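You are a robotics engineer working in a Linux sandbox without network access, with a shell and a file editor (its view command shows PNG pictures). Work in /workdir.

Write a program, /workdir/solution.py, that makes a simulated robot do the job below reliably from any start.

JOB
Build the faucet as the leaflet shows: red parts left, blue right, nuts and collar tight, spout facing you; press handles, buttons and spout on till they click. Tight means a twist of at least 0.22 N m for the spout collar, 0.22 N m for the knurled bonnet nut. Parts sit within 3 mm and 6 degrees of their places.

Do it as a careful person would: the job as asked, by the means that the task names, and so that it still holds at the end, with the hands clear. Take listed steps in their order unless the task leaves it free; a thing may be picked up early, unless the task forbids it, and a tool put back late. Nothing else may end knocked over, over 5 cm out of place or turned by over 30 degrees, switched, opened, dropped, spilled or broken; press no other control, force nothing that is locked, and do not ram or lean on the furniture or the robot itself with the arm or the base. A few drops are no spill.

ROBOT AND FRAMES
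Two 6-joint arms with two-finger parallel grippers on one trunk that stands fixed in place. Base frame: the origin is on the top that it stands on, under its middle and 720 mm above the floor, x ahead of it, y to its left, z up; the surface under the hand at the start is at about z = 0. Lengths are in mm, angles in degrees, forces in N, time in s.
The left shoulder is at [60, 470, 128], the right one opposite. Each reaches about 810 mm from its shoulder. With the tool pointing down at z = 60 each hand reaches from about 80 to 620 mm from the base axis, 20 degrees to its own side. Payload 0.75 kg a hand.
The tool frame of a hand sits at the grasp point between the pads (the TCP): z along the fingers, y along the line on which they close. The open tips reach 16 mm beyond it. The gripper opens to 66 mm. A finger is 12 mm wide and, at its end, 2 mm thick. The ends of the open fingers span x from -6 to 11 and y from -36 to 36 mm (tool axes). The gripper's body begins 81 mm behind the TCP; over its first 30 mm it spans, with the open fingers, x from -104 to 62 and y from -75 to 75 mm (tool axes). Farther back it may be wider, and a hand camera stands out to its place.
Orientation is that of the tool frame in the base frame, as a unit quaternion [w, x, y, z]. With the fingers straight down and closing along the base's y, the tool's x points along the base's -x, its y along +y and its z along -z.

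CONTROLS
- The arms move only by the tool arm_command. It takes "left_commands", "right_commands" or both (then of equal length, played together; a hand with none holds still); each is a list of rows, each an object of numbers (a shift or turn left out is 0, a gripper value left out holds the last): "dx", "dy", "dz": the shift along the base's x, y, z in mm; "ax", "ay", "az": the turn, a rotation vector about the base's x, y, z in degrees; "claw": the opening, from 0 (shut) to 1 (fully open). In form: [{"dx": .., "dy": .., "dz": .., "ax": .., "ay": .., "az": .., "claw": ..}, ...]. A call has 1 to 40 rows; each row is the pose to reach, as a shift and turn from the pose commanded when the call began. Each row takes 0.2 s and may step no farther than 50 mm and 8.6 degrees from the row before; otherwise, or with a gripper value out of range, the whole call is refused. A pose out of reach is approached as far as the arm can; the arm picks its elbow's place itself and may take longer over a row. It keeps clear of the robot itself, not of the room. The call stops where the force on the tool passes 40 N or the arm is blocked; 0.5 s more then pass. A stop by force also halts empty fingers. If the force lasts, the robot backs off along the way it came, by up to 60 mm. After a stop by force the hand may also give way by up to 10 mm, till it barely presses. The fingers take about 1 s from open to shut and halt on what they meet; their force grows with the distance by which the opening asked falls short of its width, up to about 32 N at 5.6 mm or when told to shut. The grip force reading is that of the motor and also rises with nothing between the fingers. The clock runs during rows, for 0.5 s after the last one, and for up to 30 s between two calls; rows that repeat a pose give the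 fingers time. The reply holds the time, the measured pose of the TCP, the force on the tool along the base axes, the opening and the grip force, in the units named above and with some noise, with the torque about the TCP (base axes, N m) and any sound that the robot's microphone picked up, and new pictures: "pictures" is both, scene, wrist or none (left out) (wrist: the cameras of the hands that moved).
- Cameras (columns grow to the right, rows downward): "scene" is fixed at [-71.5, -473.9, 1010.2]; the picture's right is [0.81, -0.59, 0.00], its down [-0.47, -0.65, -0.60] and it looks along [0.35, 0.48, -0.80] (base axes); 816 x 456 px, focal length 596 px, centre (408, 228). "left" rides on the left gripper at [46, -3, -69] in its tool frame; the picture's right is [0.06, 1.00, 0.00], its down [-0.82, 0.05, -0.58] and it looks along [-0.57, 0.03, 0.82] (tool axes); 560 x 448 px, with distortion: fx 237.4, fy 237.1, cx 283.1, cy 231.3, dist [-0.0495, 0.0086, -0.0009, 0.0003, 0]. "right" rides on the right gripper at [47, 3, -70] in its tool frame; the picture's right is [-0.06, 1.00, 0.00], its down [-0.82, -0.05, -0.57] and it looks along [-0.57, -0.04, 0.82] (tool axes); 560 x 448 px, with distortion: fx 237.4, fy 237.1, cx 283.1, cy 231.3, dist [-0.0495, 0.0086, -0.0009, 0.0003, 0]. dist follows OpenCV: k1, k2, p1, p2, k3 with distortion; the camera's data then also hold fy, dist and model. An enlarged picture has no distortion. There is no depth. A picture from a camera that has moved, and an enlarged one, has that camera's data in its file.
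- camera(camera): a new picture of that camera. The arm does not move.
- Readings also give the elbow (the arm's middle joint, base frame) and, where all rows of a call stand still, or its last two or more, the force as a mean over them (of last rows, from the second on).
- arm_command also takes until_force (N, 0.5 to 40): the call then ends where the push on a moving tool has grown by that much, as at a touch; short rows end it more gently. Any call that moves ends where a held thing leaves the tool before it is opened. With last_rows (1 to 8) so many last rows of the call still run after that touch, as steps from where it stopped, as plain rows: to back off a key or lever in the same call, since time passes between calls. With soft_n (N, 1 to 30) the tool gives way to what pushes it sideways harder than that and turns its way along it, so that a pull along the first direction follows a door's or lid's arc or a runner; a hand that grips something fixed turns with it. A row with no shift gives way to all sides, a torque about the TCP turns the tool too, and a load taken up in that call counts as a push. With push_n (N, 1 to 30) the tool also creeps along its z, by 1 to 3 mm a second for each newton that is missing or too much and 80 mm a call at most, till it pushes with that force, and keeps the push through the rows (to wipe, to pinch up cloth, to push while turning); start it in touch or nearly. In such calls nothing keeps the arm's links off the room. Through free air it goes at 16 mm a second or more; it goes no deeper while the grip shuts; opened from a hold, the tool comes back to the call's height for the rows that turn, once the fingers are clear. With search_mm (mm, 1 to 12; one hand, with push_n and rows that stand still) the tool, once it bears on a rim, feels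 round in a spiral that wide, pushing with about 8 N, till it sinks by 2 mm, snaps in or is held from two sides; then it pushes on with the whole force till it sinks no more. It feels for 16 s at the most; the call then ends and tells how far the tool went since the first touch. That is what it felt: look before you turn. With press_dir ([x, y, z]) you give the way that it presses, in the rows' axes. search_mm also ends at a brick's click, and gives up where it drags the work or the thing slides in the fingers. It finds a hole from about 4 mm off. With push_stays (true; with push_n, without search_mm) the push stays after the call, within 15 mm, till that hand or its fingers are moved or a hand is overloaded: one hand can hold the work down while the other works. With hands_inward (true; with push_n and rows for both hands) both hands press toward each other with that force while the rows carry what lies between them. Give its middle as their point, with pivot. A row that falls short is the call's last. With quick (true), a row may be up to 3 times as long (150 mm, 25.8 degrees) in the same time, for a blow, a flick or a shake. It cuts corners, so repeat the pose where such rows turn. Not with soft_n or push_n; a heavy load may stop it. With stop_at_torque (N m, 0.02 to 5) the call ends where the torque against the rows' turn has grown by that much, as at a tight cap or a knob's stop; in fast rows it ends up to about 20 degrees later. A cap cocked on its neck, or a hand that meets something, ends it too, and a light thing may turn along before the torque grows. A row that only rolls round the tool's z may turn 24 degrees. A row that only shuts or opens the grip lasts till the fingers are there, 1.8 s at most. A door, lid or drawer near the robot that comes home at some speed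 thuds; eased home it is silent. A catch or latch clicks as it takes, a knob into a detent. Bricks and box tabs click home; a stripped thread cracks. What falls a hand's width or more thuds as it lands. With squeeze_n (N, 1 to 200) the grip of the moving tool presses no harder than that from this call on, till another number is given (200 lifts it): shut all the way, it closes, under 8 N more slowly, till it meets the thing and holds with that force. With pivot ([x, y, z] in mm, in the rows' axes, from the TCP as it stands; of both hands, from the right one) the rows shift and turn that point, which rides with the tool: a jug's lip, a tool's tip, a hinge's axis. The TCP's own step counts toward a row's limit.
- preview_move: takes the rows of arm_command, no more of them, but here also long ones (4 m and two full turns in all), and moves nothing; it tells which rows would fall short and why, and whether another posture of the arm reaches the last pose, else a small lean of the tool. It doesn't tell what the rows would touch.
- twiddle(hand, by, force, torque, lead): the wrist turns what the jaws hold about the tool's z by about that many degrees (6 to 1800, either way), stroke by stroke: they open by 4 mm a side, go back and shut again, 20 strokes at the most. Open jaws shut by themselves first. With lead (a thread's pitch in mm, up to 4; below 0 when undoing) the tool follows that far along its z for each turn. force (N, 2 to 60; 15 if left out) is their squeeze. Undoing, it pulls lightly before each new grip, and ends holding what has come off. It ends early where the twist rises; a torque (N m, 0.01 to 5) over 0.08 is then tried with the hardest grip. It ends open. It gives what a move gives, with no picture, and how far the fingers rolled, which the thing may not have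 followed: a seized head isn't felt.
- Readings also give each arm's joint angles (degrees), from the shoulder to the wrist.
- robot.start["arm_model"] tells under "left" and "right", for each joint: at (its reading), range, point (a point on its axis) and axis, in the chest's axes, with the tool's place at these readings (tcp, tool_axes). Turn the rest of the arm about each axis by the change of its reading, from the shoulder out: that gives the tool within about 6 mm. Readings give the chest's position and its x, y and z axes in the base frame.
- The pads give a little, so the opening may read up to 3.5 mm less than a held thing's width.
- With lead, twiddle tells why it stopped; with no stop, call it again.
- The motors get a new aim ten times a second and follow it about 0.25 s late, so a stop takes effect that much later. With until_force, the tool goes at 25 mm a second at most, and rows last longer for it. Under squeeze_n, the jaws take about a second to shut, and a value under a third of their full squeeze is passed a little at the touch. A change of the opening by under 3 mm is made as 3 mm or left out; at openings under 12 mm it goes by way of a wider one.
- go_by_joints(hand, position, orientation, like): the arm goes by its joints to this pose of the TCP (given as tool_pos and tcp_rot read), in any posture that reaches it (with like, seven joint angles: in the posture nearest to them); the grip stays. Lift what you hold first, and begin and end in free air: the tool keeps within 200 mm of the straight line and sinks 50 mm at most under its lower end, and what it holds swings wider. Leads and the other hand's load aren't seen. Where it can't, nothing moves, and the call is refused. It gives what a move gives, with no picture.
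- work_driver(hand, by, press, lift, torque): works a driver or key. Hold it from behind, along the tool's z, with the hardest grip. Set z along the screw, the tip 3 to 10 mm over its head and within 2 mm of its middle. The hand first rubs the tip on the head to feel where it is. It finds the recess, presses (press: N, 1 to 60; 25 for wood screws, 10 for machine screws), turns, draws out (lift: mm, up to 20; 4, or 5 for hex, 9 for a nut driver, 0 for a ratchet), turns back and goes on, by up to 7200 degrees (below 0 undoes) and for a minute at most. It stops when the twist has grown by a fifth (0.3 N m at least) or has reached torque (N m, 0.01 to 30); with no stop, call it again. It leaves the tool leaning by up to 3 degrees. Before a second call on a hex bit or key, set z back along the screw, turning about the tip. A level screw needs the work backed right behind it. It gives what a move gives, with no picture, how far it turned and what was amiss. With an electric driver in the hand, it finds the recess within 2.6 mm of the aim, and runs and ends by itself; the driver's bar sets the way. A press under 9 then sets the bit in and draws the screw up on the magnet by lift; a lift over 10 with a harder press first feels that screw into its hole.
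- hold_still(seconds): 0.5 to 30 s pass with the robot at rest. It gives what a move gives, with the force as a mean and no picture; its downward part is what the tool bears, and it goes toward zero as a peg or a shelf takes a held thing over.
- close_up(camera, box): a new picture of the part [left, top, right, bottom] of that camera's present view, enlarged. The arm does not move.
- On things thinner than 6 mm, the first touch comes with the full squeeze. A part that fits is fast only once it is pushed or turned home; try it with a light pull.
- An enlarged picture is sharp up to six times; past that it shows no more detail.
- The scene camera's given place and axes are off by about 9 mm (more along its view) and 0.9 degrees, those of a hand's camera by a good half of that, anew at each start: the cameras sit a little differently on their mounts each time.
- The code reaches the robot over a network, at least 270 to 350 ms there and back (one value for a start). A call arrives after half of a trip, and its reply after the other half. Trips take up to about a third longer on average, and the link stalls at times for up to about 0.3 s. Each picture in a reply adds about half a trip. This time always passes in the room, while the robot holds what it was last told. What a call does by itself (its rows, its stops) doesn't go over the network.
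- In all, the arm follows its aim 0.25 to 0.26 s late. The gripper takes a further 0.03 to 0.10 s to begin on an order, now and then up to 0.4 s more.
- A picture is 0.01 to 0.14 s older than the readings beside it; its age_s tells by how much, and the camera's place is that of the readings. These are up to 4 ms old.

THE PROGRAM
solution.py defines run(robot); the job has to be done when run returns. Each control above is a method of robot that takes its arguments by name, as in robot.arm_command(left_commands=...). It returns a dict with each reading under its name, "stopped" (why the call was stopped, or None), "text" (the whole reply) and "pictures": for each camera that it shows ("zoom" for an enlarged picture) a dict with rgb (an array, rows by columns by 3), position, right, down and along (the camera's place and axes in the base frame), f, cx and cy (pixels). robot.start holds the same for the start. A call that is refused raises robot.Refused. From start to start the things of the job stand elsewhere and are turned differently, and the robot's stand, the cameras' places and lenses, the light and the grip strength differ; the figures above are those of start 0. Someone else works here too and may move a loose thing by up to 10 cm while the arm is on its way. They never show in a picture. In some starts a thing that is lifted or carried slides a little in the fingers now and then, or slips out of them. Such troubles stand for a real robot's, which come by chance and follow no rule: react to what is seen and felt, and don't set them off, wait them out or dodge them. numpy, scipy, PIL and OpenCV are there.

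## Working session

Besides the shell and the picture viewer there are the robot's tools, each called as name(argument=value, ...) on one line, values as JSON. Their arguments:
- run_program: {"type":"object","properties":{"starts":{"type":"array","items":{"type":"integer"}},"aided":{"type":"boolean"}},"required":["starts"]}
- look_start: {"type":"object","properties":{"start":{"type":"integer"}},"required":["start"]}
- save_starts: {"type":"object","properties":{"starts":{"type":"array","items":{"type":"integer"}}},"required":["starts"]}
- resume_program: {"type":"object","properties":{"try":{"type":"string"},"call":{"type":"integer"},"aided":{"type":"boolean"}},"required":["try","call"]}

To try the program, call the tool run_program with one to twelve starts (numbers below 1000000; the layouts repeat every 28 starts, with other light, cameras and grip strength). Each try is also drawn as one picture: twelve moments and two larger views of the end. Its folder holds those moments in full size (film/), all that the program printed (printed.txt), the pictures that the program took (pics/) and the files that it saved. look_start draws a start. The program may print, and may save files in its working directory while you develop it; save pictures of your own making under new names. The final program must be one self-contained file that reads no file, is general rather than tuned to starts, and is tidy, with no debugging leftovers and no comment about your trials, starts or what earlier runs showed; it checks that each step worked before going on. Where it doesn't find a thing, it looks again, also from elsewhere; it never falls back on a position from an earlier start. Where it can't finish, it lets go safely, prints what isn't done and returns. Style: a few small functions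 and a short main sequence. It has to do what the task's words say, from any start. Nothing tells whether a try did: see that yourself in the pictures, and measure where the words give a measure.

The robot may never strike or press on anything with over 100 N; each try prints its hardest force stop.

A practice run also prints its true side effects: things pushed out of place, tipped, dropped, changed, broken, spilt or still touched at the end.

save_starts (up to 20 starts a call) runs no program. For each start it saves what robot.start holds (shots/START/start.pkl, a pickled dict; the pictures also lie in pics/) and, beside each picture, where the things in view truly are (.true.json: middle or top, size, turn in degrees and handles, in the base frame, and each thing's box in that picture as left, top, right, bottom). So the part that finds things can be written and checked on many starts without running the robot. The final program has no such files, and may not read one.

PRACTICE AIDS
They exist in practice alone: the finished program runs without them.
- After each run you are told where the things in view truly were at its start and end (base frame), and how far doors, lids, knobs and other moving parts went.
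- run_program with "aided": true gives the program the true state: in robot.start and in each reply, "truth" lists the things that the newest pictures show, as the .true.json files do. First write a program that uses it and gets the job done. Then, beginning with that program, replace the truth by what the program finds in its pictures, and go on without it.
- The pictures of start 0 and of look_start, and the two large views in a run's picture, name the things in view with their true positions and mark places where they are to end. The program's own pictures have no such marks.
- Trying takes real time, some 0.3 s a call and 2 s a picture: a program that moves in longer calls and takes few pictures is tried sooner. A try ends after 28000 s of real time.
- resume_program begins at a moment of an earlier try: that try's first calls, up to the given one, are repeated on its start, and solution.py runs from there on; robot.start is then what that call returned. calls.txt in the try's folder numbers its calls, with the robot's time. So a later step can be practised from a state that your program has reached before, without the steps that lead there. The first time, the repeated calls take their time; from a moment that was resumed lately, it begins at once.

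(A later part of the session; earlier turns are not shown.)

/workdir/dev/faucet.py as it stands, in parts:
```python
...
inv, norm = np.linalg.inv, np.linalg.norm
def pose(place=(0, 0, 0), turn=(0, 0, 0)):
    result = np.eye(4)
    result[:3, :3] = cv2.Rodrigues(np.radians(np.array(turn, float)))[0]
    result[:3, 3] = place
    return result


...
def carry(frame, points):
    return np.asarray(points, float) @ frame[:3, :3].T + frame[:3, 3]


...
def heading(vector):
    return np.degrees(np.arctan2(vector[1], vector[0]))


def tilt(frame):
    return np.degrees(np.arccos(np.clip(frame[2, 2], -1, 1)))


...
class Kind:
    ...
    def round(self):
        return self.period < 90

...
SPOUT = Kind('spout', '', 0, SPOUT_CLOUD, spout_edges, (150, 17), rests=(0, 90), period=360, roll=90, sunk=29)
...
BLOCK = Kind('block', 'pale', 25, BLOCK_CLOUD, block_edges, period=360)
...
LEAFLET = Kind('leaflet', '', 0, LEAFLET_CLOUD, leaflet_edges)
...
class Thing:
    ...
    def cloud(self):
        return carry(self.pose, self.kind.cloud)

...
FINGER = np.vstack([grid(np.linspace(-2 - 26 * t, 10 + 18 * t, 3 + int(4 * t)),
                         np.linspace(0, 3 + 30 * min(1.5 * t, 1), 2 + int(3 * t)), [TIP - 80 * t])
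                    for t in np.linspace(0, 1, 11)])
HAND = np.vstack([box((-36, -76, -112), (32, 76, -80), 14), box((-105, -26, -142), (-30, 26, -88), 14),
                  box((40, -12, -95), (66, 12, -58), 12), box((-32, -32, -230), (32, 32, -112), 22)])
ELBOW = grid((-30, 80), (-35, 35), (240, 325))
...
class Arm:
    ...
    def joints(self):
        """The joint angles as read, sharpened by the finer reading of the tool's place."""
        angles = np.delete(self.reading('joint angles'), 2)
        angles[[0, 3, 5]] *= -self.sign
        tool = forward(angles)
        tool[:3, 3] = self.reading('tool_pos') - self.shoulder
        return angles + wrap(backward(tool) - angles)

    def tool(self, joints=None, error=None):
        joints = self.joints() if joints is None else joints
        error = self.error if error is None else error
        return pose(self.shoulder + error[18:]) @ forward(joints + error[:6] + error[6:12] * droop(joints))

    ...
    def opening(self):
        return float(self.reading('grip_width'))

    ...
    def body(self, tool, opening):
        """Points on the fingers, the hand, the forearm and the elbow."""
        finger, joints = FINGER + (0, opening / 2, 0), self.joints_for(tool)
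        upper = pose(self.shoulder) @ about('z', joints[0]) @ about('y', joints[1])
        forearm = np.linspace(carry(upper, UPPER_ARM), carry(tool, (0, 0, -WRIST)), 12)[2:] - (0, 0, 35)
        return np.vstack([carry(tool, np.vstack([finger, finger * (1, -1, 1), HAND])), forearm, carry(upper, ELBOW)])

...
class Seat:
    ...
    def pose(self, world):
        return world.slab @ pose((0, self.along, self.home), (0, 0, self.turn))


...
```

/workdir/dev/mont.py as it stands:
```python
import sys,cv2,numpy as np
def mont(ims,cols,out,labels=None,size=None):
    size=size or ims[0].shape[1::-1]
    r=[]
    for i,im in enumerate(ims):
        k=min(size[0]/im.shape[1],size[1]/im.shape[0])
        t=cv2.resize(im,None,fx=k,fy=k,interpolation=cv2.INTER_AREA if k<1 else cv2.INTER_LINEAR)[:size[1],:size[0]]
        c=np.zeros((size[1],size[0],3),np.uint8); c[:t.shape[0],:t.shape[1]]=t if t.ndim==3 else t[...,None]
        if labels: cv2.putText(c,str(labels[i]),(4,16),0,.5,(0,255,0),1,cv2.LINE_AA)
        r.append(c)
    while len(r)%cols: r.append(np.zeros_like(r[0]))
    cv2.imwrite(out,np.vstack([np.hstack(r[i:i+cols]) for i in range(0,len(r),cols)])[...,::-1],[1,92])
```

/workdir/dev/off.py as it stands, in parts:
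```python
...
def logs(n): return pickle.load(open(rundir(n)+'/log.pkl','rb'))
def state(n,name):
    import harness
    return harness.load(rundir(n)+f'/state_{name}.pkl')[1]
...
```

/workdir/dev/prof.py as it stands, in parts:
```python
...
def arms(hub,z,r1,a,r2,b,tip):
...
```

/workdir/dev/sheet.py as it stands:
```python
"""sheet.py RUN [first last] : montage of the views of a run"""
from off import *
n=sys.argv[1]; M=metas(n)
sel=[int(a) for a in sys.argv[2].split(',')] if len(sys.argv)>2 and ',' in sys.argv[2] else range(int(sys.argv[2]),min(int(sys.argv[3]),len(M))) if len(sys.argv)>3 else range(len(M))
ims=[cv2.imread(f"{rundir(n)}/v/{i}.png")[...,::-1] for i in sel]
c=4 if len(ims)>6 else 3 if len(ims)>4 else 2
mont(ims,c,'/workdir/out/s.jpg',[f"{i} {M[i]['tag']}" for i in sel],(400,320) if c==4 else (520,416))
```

```bash
cd /workdir; dev/lg 051_start175 'PLAN spout' 'PLAN|PRINT|TOOK|DRAW|LOWER|settle|slide|measure' 90 | cut -c1-210
```

```text
[838] PLAN spout [ 412.77 -242.82 8.45] right False cost 9.6 lean 0 [ 412.77 -242.82 8.45] tilts 2>2 0.3s
[840] measure v 168 spout [6. 6. 0.5 0.3 0.3 0.3] share 0.60 110 moved [-0.1 -0.08 0.07 -0.06 0.18 -0.18]
[843] settle 3 [ 0.68 -0.25 0.02 0.34 -0.12 -0.33]
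[844] measure v 169 spout [2. 2. 0.5 0.3 0.3 0.1] share 0.65 118 moved [ 0.04 0.05 0.89 -0.3 0.1 0. ]
[845] slide [ -0.32 3.31 -74.51] miss [ 0.31 -0.65 -0.72 -0.55 -0. 0.3 ] F [ 0.3 -0.4 3.2]
[846] slide [-0.32 0.77 -4.28] miss [-1.11 1.52 -1.51 0.23 0.24 0.16] F [3.7 1.5 3.5]
[847] TOOK spout open 17.2 gf 27.8 F [-2. -2.7 0.6] [ 31. 10. 89. 6. 81. 131.]
[851] slide [0.22 0.16 8. ] miss [-0.84 -0.86 0.13 0.11 -0.16 0.01] F [ 1.7 1.3 -6.8]
[852] slide [ 2.95 2.44 77.28] miss [ 0.65 0.52 -0.51 0.03 -0.22 0.04] F [-9.9 -6.8 -5.5]
[853] slide [-0.11 -0.11 20.5 ] miss [-0.34 0.1 -0.64 -0.05 0.08 0.05] F [-11.6 -6. -8.2]
[855] measure v 170 spout [4. 4. 1.5 0.7 0.7 7. ] share 0.51 106 moved [-2.08 -2.1 -2.03 0.79 -0.01 3.75]
[855] PLAN spout [ 410.64 -244.96 7.38] right True cost 6.4 lean 40 [290.9 56.26 61. ] tilts 1>0 0.3s
[858] measure v 171 spout [6. 6. 0.5 0.3 0.3 0.3] share 0.56 117 moved [ 2.25 1.27 1.01 0.79 0.85 -1.13]
[861] settle 3 [ 0.06 -1.01 0.35 -0.13 0.04 -0.22]
[862] measure v 172 spout [2. 2. 0.5 0.3 0.3 0.1] share 0.57 116 moved [-0.83 0.81 -0.01 0.1 0.34 -0.03]
[863] slide [ 7.82 -22.06 -31.63] miss [-0.03 0.41 -0.41 -0.33 0.09 0.32] F [ 9.1 11.4 -1. ]
[864] slide [ 1. -3.36 -3.51] miss [ 0.09 -0.48 0.8 0.24 -0.19 0.16] F [ 9.3 10.6 -0.8]
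[865] TOOK spout open 17.2 gf 27.7 F [9.4 9.5 0.3] [ 46. 24. 83. -29. 93. 118.]
[865] DRAW
[866] slide [-4.19 1.64 0.07] miss [ 0.37 0.34 0.28 -0.07 0.11 0.08] F [ 7.4 7.7 -0.5]
[867] slide [-0.37 -0.34 21.72] miss [-0.24 -0.23 -2.44 -0.41 0.1 -0.19] F [ 1.4 1.4 -8.6]
[868] slide [ 0.24 0.23 -8.56] miss [-0.14 -0.03 2.13 -0.16 0.05 0.45] F [1.3 1.5 2.4]
[869] slide [ 0.14 0.03 20.87] miss [-0.5 0.34 -0.85 0.11 -0.09 0.05] F [ 1.7 1.2 -7.5]
[870] slide [ 0. 0. 23.86] miss [ 0.72 0.37 0.17 0.09 -0.08 -0.13] F [ 1. 1.5 -8.2]
[871] measure v 173 spout [1.5 0.7 2. 0.2 2. 0.1] share 0.59 54 moved [-1.25 0.52 -0.43 -0.75 0.05 0.03]
[874] measure v 174 spout [1.5 0.7 2. 0.2 2. 0.1] share 0.67 63 moved [ 0.1 0.53 0.97 0.4 -0.06 0. ]
[883] settle 9 [ 0.13 -0.67 1.52 0.23 0.09 -0.4 ]
[883] LOWER from [-0.07 -0.19 31.52 0.23 0.09 -0.4 ] [ 59. 20. 73. 27. 54. -39.]
[884] slide [-0.13 0.67 -6.01] miss [ 0.04 0.27 -0.93 0.06 0.08 -0.04] F [-0.1 0.9 2.8]
[885] slide [-0.04 -0.27 -6. ] miss [ 0.23 0.21 -0.93 -0.02 0.17 0.08] F [0.8 1. 2.9]
[886] slide [-0.23 -0.21 -6. ] miss [ 0.69 -0.19 -0.03 0.08 -0.02 -0.1 ] F [1.3 0.5 2.3]
[887] slide [-0.69 0.19 -6. ] miss [ 0.4 -0.53 -1.54 -0.19 -0.01 -0.19] F [-3.1 -4.1 -1.9]
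[888] slide [-0.4 0.53 -5.09] miss [ 0.41 0.03 1.46 -0.28 -0.05 0.1 ] F [0.6 1.4 3.1]
[888] LOWER to [ 0.52 -0.55 0.47 -0.28 -0.05 0.1 ] 
[889] measure v 175 spout [1.5 0.7 2. 0.2 2. 0.1] share 0.78 73 moved [ 0.04 -0.15 0.42 -0.06 -0.03 -0. ]
[892] slide [ 0.03 -4.99 6.25] miss [-0.31 -0.46 5.78 0.63 -0.04 0.11] F [ 7.2 13. 0.8]
[893] slide [ 0.47 -25.73 27.05] miss [-0.75 0.45 0.08 0.12 -0.16 -0.01] F [ 6.7 12.6 1.9]
[894] slide [ 0.82 -12.92 15.55] miss [ 0.2 -0.43 0.16 0.21 -0.15 -0.19] F [ 7. 13. 2.8]
[897] measure v 176 spout [4. 4. 1.5 0.7 0.7 7. ] share 0.72 191 moved [-0.45 1.25 -2.48 -0.13 -2.71 -2.18]
[899] measure v 177 spout [6. 6. 0.5 0.3 0.3 0.3] share 0.71 101 moved [ 1.54 -1.69 1.7 -0.4 -0.53 -0.01]
[902] settle 3 [ 0.06 0.02 -0.28 0. -0.07 0.16]
[903] measure v 178 spout [2. 2. 0.5 0.3 0.3 0.1] share 0.73 103 moved [ 0.35 0.42 -0.23 0.02 0.01 0.11]
[904] slide [ -8.47 -16.87 -34.97] miss [-0.16 0.29 -0.14 0.13 0.17 -0.09] F [ 0.9 -0.5 3.5]
[905] slide [-0.94 -2.45 -4.24] miss [-0.06 0.34 -1.66 0.03 0.05 0.01] F [ 1.3 -1.4 3.9]
[906] TOOK spout open 17.4 gf 28.0 F [ 2.2 -1.1 2.5] [-51. 13. 87. -26. 73. 82.]
[912] slide [1.5 3.66 6.96] miss [ 0.56 -0.28 -4.22 0.39 0.51 -0.06] F [-1.1 1.8 -3.4]
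[913] slide [ 7.29 19.48 40.74] miss [-1.22 -0.77 -4.66 0.25 0.31 -0.26] F [ 0.6 -1.6 -5.3]
[914] slide [ 4.96 9.91 22.05] miss [-0.07 -0.49 0.2 -0.04 -0.21 -0.18] F [ 0.7 -1.2 -5.5]
```

View /workdir/runs/051_start175/film.png

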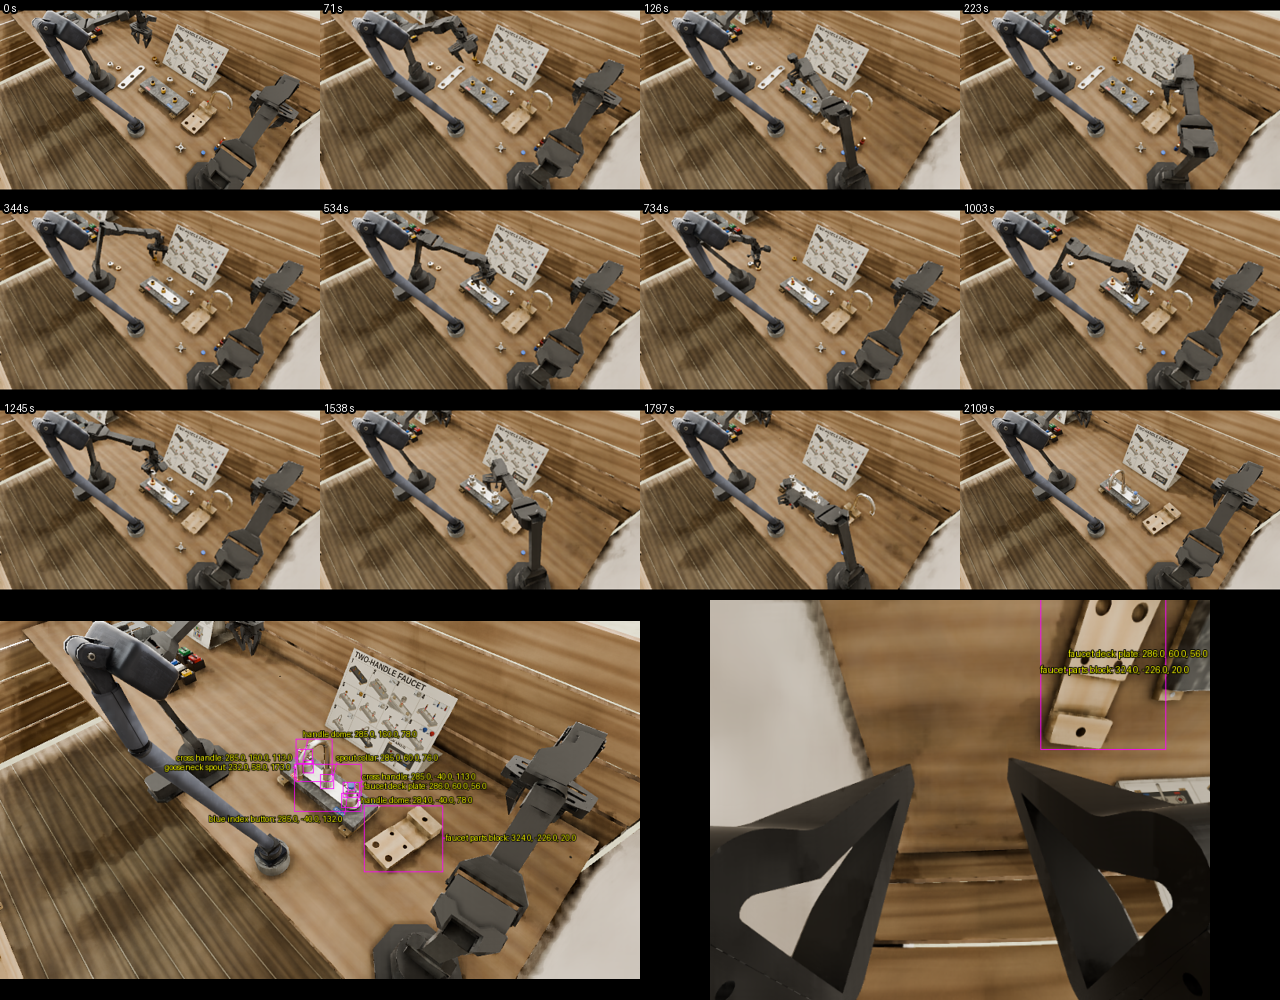

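```bash
cd /workdir; dev/lg 051_start175 'SURVEY' 'PLAN|PRINT|SURVEY' 90 | cut -c1-170; dev/lg 051_start175 'PLAN red button' 'PLAN|PRINT|TOOK|settle|slide|measure|IDENT' 40 | cut -c1-200
```

```text
[88] SURVEY [('leaflet', [534.0, 96.0, 0.0]), ('blue button', [165.0, -364.0, 0.0]), ('blue cartridge', [232.0, -400.0, 0.0]), ('red cartridge', [286.0, -401.0, 0.0]), ('
[88] PLAN deck plate [265.71 354.07 0.25] left True cost 7.2 lean 0 [290.9 56.26 50. ] tilts 0>0 0.9s
[120] PLAN collar [493.98 316.26 0.15] left True cost 1.1 lean 0 [290.9 56.26 62. ] tilts 0>0 1.5s
[207] PLAN red cartridge [ 286.03 -400.99 0.07] right False cost 6.8 lean 0 [180. 0. 0.] tilts 0>0 7.5s
[232] PLAN red cartridge [180.04 0.82 0. ] left True cost 0.4 lean 0 [291.47 156.26 52. ] tilts 0>0 1.1s
[261] PLAN blue cartridge [ 231.59 -399.77 0.09] right True cost 0.6 lean 0 [290.33 -43.74 52. ] tilts 0>0 0.6s
[293] PLAN nut [246.71 495.25 0.05] left True cost 2.0 lean 0 [291.47 156.26 62.5 ] tilts 0>0 0.4s
[386] PLAN nut [521.17 378.01 0.01] left True cost 6.6 lean 12 [290.33 -43.74 62.5 ] tilts 0>0 1.4s
[484] PLAN dome [225.7 569.48 0.02] left True cost 1.7 lean 0 [291.47 156.26 62. ] tilts 0>0 0.3s
[519] PLAN dome [426.78 123.68 0.05] left True cost 6.9 lean 12 [290.33 -43.74 62. ] tilts 0>0 0.7s
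[558] PLAN handle [440.14 -61.24 0.07] right False cost 9.6 lean 0 [140. 0. 0.] tilts 0>0 1.9s
[584] PLAN handle [139.49 0.12 0. ] left True cost 0.4 lean 0 [291.47 156.26 96. ] tilts 0>0 0.2s
[613] PLAN handle [ 96.29 -262.24 0.05] right True cost 0.8 lean 0 [290.33 -43.74 96. ] tilts 0>0 0.4s
[647] PLAN red button [ 460.07 -186.46 0.07] right False cost 21.6 lean 12 [120. -60. 0.] tilts 1>0 16.4s
[659] PRINT Trying again: the right arm was stopped: stopped in row 5 (right hand): the force on the tool passed its limit at 42 N (the readings are from after the stop);
[659] PLAN red button [ 460.77 -186.41 0.87] right False cost 24.2 lean 12 [180. 0. 0.] tilts 0>0 25.4s
[671] PRINT Trying again: the right arm was stopped: stopped in row 4 (right hand): the force on the tool passed its limit at 40 N (the readings are from after the stop);
[671] PLAN red button [ 459.16 -186.75 -0.24] right False cost 31.1 lean 12 [120. 60. 0.] tilts 0>0 24.9s
[680] PRINT Trying again: the right arm was stopped: stopped in row 5 (right hand): the force on the tool passed its limit at 40 N (the readings are from after the stop);
[680] PLAN red button [ 459.32 -186.62 -1.12] right False cost 34.2 lean 12 [120. -60. 0.] tilts 1>0 36.2s
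[689] PRINT Trying again: the right arm was stopped: stopped in row 5 (right hand): the force on the tool passed its limit at 40 N (the readings are from after the stop);
[689] PLAN red button [ 459.26 -186.47 -1.67] right False cost 36.5 lean 24 [120. -60. 0.] tilts 1>0 14.3s
[698] PRINT Trying again: the right arm was stopped: stopped in row 3 (right hand): the force on the tool passed its limit at 40 N (the readings are from after the stop);
[698] PLAN red button [ 459.56 -186.42 -1.59] right False cost 37.1 lean 12 [180. 60. 0.] tilts 1>0 13.7s
[710] PRINT Trying again: the right arm was stopped: stopped in row 5 (right hand): the force on the tool passed its limit at 45 N (the readings are from after the stop);
[710] PLAN red button [ 459.67 -187.76 -2.23] right False cost 42.3 lean 12 [180. 60. 0.] tilts 1>0 25.2s
[722] PRINT Trying again: the right arm was stopped: stopped in row 5 (right hand): the force on the tool passed its limit at 40 N (the readings are from after the stop);
[722] PLAN red button [ 458.93 -186.64 -1.51] right False cost 39.5 lean 24 [120. -60. 0.] tilts 1>0 11.7s
[731] PRINT Trying again: the right arm was stopped: stopped in row 5 (right hand): the force on the tool passed its limit at 43 N (the readings are from after the stop);
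[731] PLAN red button [ 459.16 -186.68 -1.24] right False cost 35.4 lean 24 [180. 60. 0.] tilts 2>0 12.6s
[772] PLAN red button [180.84 59.55 0. ] left True cost 0.8 lean 0 [291.47 156.26 123. ] tilts 0>0 0.4s
[799] PLAN blue button [ 165.23 -363.58 0. ] right True cost 5.3 lean 12 [290.33 -43.74 123. ] tilts 0>0 0.9s
[827] PRINT Trying again: the spout is not where it was seen.
[838] PLAN spout [ 412.77 -242.82 8.45] right False cost 9.6 lean 0 [ 412.77 -242.82 8.45] tilts 2>2 0.3s
[855] PLAN spout [ 410.64 -244.96 7.38] right True cost 6.4 lean 40 [290.9 56.26 61. ] tilts 1>0 0.3s
[647] PLAN red button [ 460.07 -186.46 0.07] right False cost 21.6 lean 12 [120. -60. 0.] tilts 1>0 16.4s
[650] measure v 127 red button [6. 6. 0.5 0.3 0.3 0. ] share 0.89 47 moved [ 0.7 0.06 0.8 -0.01 -0.5 -0. ]
[659] STOP arm_command stopped in row 5 (right hand): the force on the tool passed its limit at 42 N (the readings are from after the stop); the commanded pose is now the measured one
[659] PRINT Trying again: the right arm was stopped: stopped in row 5 (right hand): the force on the tool passed its limit at 42 N (the readings are from after the stop); the commanded pose 
[659] PLAN red button [ 460.77 -186.41 0.87] right False cost 24.2 lean 12 [180. 0. 0.] tilts 0>0 25.4s
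[662] measure v 129 red button [6. 6. 0.5 0.3 0.3 0. ] share 0.88 46 moved [-1.61 -0.34 -1.12 0.28 0.01 0. ]
[671] STOP arm_command stopped in row 4 (right hand): the force on the tool passed its limit at 40 N (the readings are from after the stop); the commanded pose is now the measured one
[671] PRINT Trying again: the right arm was stopped: stopped in row 4 (right hand): the force on the tool passed its limit at 40 N (the readings are from after the stop); the commanded pose 
[671] PLAN red button [ 459.16 -186.75 -0.24] right False cost 31.1 lean 12 [120. 60. 0.] tilts 0>0 24.9s
[674] measure v 131 red button [6. 6. 0.5 0.3 0.3 0. ] share 0.85 46 moved [ 0.16 0.12 -0.87 0.13 0.23 0. ]
[680] STOP arm_command stopped in row 5 (right hand): the force on the tool passed its limit at 40 N (the readings are from after the stop); the commanded pose is now the measured one
[680] PRINT Trying again: the right arm was stopped: stopped in row 5 (right hand): the force on the tool passed its limit at 40 N (the readings are from after the stop); the commanded pose 
[680] PLAN red button [ 459.32 -186.62 -1.12] right False cost 34.2 lean 12 [120. -60. 0.] tilts 1>0 36.2s
[683] measure v 133 red button [6. 6. 0.5 0.3 0.3 0. ] share 0.89 48 moved [-0.06 0.15 -0.55 -0.09 0.22 0. ]
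[689] STOP arm_command stopped in row 5 (right hand): the force on the tool passed its limit at 40 N (the readings are from after the stop); the commanded pose is now the measured one
[689] PRINT Trying again: the right arm was stopped: stopped in row 5 (right hand): the force on the tool passed its limit at 40 N (the readings are from after the stop); the commanded pose 
[689] PLAN red button [ 459.26 -186.47 -1.67] right False cost 36.5 lean 24 [120. -60. 0.] tilts 1>0 14.3s
[692] measure v 135 red button [6. 6. 0.5 0.3 0.3 0. ] share 1.00 35 moved [ 0.31 0.04 0.08 -0. -0. -0. ]
[698] STOP arm_command stopped in row 3 (right hand): the force on the tool passed its limit at 40 N (the readings are from after the stop); the commanded pose is now the measured one
[698] PRINT Trying again: the right arm was stopped: stopped in row 3 (right hand): the force on the tool passed its limit at 40 N (the readings are from after the stop); the commanded pose 
[698] PLAN red button [ 459.56 -186.42 -1.59] right False cost 37.1 lean 12 [180. 60. 0.] tilts 1>0 13.7s
[701] measure v 137 red button [6. 6. 0.5 0.3 0.3 0. ] share 0.75 38 moved [ 0.11 -1.34 -0.64 0.63 -0.42 -0. ]
[710] STOP arm_command stopped in row 5 (right hand): the force on the tool passed its limit at 45 N (the readings are from after the stop); the commanded pose is now the measured one
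[710] PRINT Trying again: the right arm was stopped: stopped in row 5 (right hand): the force on the tool passed its limit at 45 N (the readings are from after the stop); the commanded pose 
[710] PLAN red button [ 459.67 -187.76 -2.23] right False cost 42.3 lean 12 [180. 60. 0.] tilts 1>0 25.2s
[713] measure v 139 red button [6. 6. 0.5 0.3 0.3 0. ] share 0.89 48 moved [-0.74 1.12 0.73 -0.66 0.75 0. ]
[722] STOP arm_command stopped in row 5 (right hand): the force on the tool passed its limit at 40 N (the readings are from after the stop); the commanded pose is now the measured one
[722] PRINT Trying again: the right arm was stopped: stopped in row 5 (right hand): the force on the tool passed its limit at 40 N (the readings are from after the stop); the commanded pose 
[722] PLAN red button [ 458.93 -186.64 -1.51] right False cost 39.5 lean 24 [120. -60. 0.] tilts 1>0 11.7s
[725] measure v 141 red button [6. 6. 0.5 0.3 0.3 0. ] share 1.00 39 moved [ 0.23 -0.04 0.27 0.02 0.53 0. ]
[731] STOP arm_command stopped in row 5 (right hand): the force on the tool passed its limit at 43 N (the readings are from after the stop); the commanded pose is now the measured one
[731] PRINT Trying again: the right arm was stopped: stopped in row 5 (right hand): the force on the tool passed its limit at 43 N (the readings are from after the stop); the commanded pose 
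[731] PLAN red button [ 459.16 -186.68 -1.24] right False cost 35.4 lean 24 [180. 60. 0.] tilts 2>0 12.6s
[735] measure v 143 red button [6. 6. 0.5 0.3 0.3 0. ] share 0.79 53 moved [-0. -0.63 0.18 -0.1 -0.25 0. ]
[744] settle 9 [-1.71 6.84 13.95 1.26 -0.29 0.92]
[745] measure v 144 red button [2. 2. 0.5 0.3 0.3 0. ] share 0.75 51 moved [ 0.95 0.57 -0.33 -0.3 0.02 0. ]
[754] settle 9 [ 0.39 0.01 -0.11 0.18 -0.05 -0.29]
[755] measure v 145 red button [2. 2. 0.5 0.3 0.3 0. ] share 0.76 53 moved [-0.07 -0.26 0.38 -0.39 -0.43 0. ]
[756] slide [-0.85 -2.9 -5.91] miss [ 0.88 -0.78 -0.21 0.04 -0.08 0.18] F [14.6 14.4 -2. ]
[757] slide [-0.94 -1.28 -4.35] miss [-0.6 -0.2 0.45 -0. -0.1 0.05] F [13.7 14.4 -3.3]
```

```bash
cd /workdir; cat dev/harness.py | head -90; dev/py dev/sheet.py 51:175 126,127,128,129,131,135,137,141,143,144
```

```text
"""Logging harness (development only)."""
import sys, pickle, time, builtins, traceback, copy, os
import numpy as np
np.set_printoptions(precision=2,suppress=True,linewidth=190)
OUT=None
class Rec:
    def __init__(s,robot,n0=0):
        s._r=robot; s.n=n0; s.start=robot.start; s.Refused=robot.Refused; s.log=[]; s.truth={}; s.t=0; s.lastpic=None
    def __getattr__(s,name):
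        f=getattr(s._r,name)
        def g(**kw):
            s.n+=1; r=f(**kw); s.t=r.get('time',s.t)
            s.log.append((s.n,name,kw,{k:v for k,v in r.items() if k!='pictures'}))
            if r.get('stopped'): dbg('  STOP',name,r['stopped'])
            return r
        return g
VERBOSE=[0]; REC=None; VIEWS=[]; TAG=['']
def dbg(*a): print(f'[{REC.n if REC else 0} {REC.t if REC else 0:.0f}s]',*a,file=OUT)
def attach(F,robot,n0=0):
    global REC,OUT
    OUT=open('dbg.txt','a',buffering=1)
    REC=Rec(robot,n0)
    old=F.Arm.view
    def view(s,picture,masked=True,joints=None):
        v=old(s,picture,masked,joints)
        if masked and joints is None:
            import cv2
            os.makedirs('v',exist_ok=True); i=len(VIEWS)
            meta=dict(i=i,n=REC.n,tag=TAG[0],side=s.side,joints=s.joints(),tool=s.tool(),error=s.error.copy(),opening=s.opening(),eye=v.eye,truth=REC.log[-1][3].get('truth'),pic={k:x for k,x in picture.items() if k!='rgb'})
            cv2.imwrite(f'v/{i}.png',picture['rgb'][...,::-1]); VIEWS.append(meta); v.index=i
        return v
    F.Arm.view=view
    oldfit=F.Fit.__init__
    def fit(s,view,model,guess,*a,**k):
        oldfit(s,view,model,guess,*a,**k)
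        if VERBOSE[0]: dbg('   fit v',getattr(view,'index','-'),getattr(model,'__name__',''),'share %.2f'%s.share,s.count,'at',s.pose[:3,3],'moved',F.difference(s.pose,guess))
    F.Fit.__init__=fit
    return REC
class P(pickle.Pickler):
    def persistent_id(s,o):
        import faucet as F
        if isinstance(o,F.Kind): return ('kind',o.name)
        if isinstance(o,F.Link): return ('link','')
def load(path,link=None):
    import faucet as F
    class U(pickle.Unpickler):
        def persistent_load(s,p): return link if p[0]=='link' else [k for k in vars(F).values() if isinstance(k,F.Kind) and k.name==p[1]][0]
    return U(open(path,'rb')).load()
def snapshot(world,name,extra=None):
    P(open(f'state_{name}.pkl','wb')).dump((REC.n,world,extra)); dbg('SNAP',name)
def restore(run,name,robot):
    import faucet as F, glob
    n,world,extra=load(glob.glob('/workdir/runs/%03d_start%s'%(int(str(run).split(':')[0]),(str(run)+':*').split(':')[1]))[0]+f'/state_{name}.pkl',F.Link(robot)); REC.n=n
    for a in world.arms: a.slack=getattr(a,"slack",np.zeros(6)); a.load=getattr(a,"load",None)
    return world,extra
def finish():
    pickle.dump(REC.log,open('log.pkl','wb')); pickle.dump(VIEWS,open('views.pkl','wb'))
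```

```bash
cd /workdir; cat > /tmp/c3.py <<'EOF'
from off import *
w=state('51:175','9'); L=logs('51:175'); a=w.arms[1]
class K: pass
for t in w.things:
    if t.kind in(SPOUT,LEAFLET,BLOCK): print(t.kind.name,t.pose[:3,3],heading(t.pose[:,0]))
names=['finger']*(2*len(FINGER))+['hand']*len(HAND)+['forearm']*10+['elbow']*len(ELBOW)
sp=[t for t in w.things if t.kind is SPOUT][0]; lf=[t for t in w.things if t.kind is LEAFLET][0]
for n,c,kw,r in L:
    if (648<=n<=660 or n in(671,680,689,698,710,722,731,744,754)) and 'right_tool_pos' in r:
        a.link=K(); a.link.readings=r; T=a.tool(); P=a.body(T,a.opening()); o=''
        for t in(sp,lf):
            d=cKDTree(t.cloud()).query(P)[0]; i=d.argmin(); o+=f' {t.kind.name} {d[i]:.0f} {names[i]} {carry(inv(T),P[i]).round()}'
        print(n,T[:3,3].round(),'yaw %.0f lean %.0f'%(heading(T[:,0]),180-tilt(T)),'F',r['right_force'],r['right_moment'],o,a.joints().round())
EOF
dev/py /tmp/c3.py
```

```text
leaflet [534.22  95.51   0.  ] -0.2991952723456167
block [ 323.89 -215.5     1.18] -0.19974694094299106
spout [ 406.97 -215.85   10.5 ] -90.21892344075108
648 [ 464. -176.   63.] yaw -105 lean 12 F [1.3, 1.0, 2.4] [-0.14, 0.07, 0.05]  spout 23 hand [ 66.  12. -58.] leaflet 53 hand [-36. -76. -80.] [ 38.  40.  62.  -2.  89. -37.]
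651 [ 453. -162.   60.] yaw -105 lean 11 F [7.2, 6.9, -3.5] [-0.2, 0.05, 0.02]  spout 16 hand [ 66.  12. -58.] leaflet 54 hand [-36. -76. -80.] [ 39.  40.  62.  -1.  89. -36.]
652 [ 459. -167.   53.] yaw -106 lean 11 F [13.3, 12.6, 1.1] [0.0, 0.28, -0.05]  spout 17 hand [ 66.  12. -58.] leaflet 51 hand [-36. -76. -80.] [ 39.  39.  64.  -2.  86. -36.]
653 [ 459. -167.   53.] yaw -104 lean 10 F [5.0, 9.5, 22.0] [-0.07, 0.67, -0.08]  spout 17 hand [ 66.  12. -58.] leaflet 52 hand [-36. -76. -80.] [ 39.  38.  65.  -2.  84. -37.]
654 [ 459. -169.   53.] yaw -106 lean 12 F [-6.8, -2.8, 5.7] [0.07, -0.08, -0.07]  spout 17 hand [ 66.  12. -58.] leaflet 50 hand [-36. -76. -80.] [ 38.  40.  63.  -2.  87. -36.]
655 [ 458. -170.   53.] yaw -106 lean 11 F [11.9, 12.6, 5.9] [-0.01, 0.25, -0.15]  spout 16 hand [ 66.  12. -58.] leaflet 52 hand [-36. -76. -80.] [ 38.  39.  64.  -1.  86. -36.]
656 [ 459. -169.   52.] yaw -104 lean 11 F [3.5, 9.5, 32.5] [-0.04, 0.93, -0.05]  spout 18 hand [ 66.  12. -58.] leaflet 51 hand [-36. -76. -80.] [ 39.  39.  65.  -2.  85. -38.]
657 [ 458. -170.   52.] yaw -106 lean 12 F [-8.1, -4.0, 15.0] [0.04, 0.15, 0.05]  spout 17 hand [ 66.  12. -58.] leaflet 51 hand [-36. -76. -80.] [ 38.  40.  63.  -1.  87. -36.]
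658 [ 458. -170.   53.] yaw -106 lean 11 F [8.3, 9.9, 12.1] [0.05, 0.47, -0.05]  spout 16 hand [ 66.  12. -58.] leaflet 52 hand [-36. -76. -80.] [ 38.  39.  64.  -2.  86. -36.]
659 [ 459. -169.   53.] yaw -104 lean 11 F [2.0, 2.3, 4.1] [0.0, 0.01, 0.08]  spout 18 hand [ 66.  12. -58.] leaflet 51 hand [-36. -76. -80.] [ 39.  39.  65.  -2.  85. -38.]
660 [ 464. -174.   60.] yaw -105 lean 12 F [-12.5, -8.2, -1.8] [0.18, -0.06, 0.01]  spout 22 hand [ 66.  12. -58.] leaflet 52 hand [-36. -76. -80.] [ 38.  40.  62.  -3.  88. -37.]
671 [ 457. -169.   52.] yaw -105 lean 10 F [0.1, 1.4, 2.9] [0.03, -0.03, 0.06]  spout 15 hand [ 66.  12. -58.] leaflet 53 hand [-36. -76. -80.] [ 38.  38.  65.  -1.  85. -37.]
680 [ 458. -170.   52.] yaw -104 lean 11 F [3.1, 2.5, 3.9] [-0.01, 0.02, 0.04]  spout 17 hand [ 66.  12. -58.] leaflet 52 hand [-36. -76. -80.] [ 38.  39.  65.  -2.  85. -38.]
689 [ 457. -168.   52.] yaw -105 lean 10 F [1.1, 1.4, 3.7] [0.0, -0.03, 0.02]  spout 16 hand [ 66.  12. -58.] leaflet 53 hand [-36. -76. -80.] [ 39.  38.  65.  -1.  85. -37.]
698 [ 450. -161.   52.] yaw -73 lean 22 F [1.2, 1.9, 1.6] [-0.08, 0.08, -0.01]  spout 22 finger [ 17.  43. -16.] leaflet 70 finger [-18. -52. -32.] [ 45.  40.  65. -15.  87. -60.]
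710 [ 458. -171.   52.] yaw -105 lean 10 F [0.6, 1.6, 2.3] [-0.02, -0.06, 0.04]  spout 16 hand [ 66.  12. -58.] leaflet 54 hand [-36. -76. -80.] [ 38.  38.  66.  -1.  84. -37.]
722 [ 457. -169.   51.] yaw -104 lean 11 F [3.3, 4.1, 5.4] [-0.07, 0.05, 0.06]  spout 18 hand [ 66.  12. -58.] leaflet 51 hand [-36. -76. -80.] [ 38.  39.  65.  -2.  85. -38.]
731 [ 451. -162.   51.] yaw -73 lean 23 F [1.3, 1.4, 1.9] [-0.1, 0.03, 0.0]  spout 22 finger [ 17.  43. -16.] leaflet 69 finger [-18. -52. -32.] [ 45.  40.  65. -15.  87. -60.]
744 [ 458. -176.   51.] yaw 91 lean 22 F [1.8, 11.9, 20.3] [-0.16, 0.66, -0.19]  spout 18 hand [ -93.  -26. -101.] leaflet 49 hand [ 32.  76. -80.] [ 42.  43.  59. -12.  93. 131.]
754 [ 461. -182.   37.] yaw 90 lean 24 F [14.4, 14.7, -3.3] [-0.02, 0.18, -0.1]  spout 20 finger [-15. -47. -24.] leaflet 39 hand [ 32.  76. -80.] [ 41.  45.  59. -12.  93. 132.]
```

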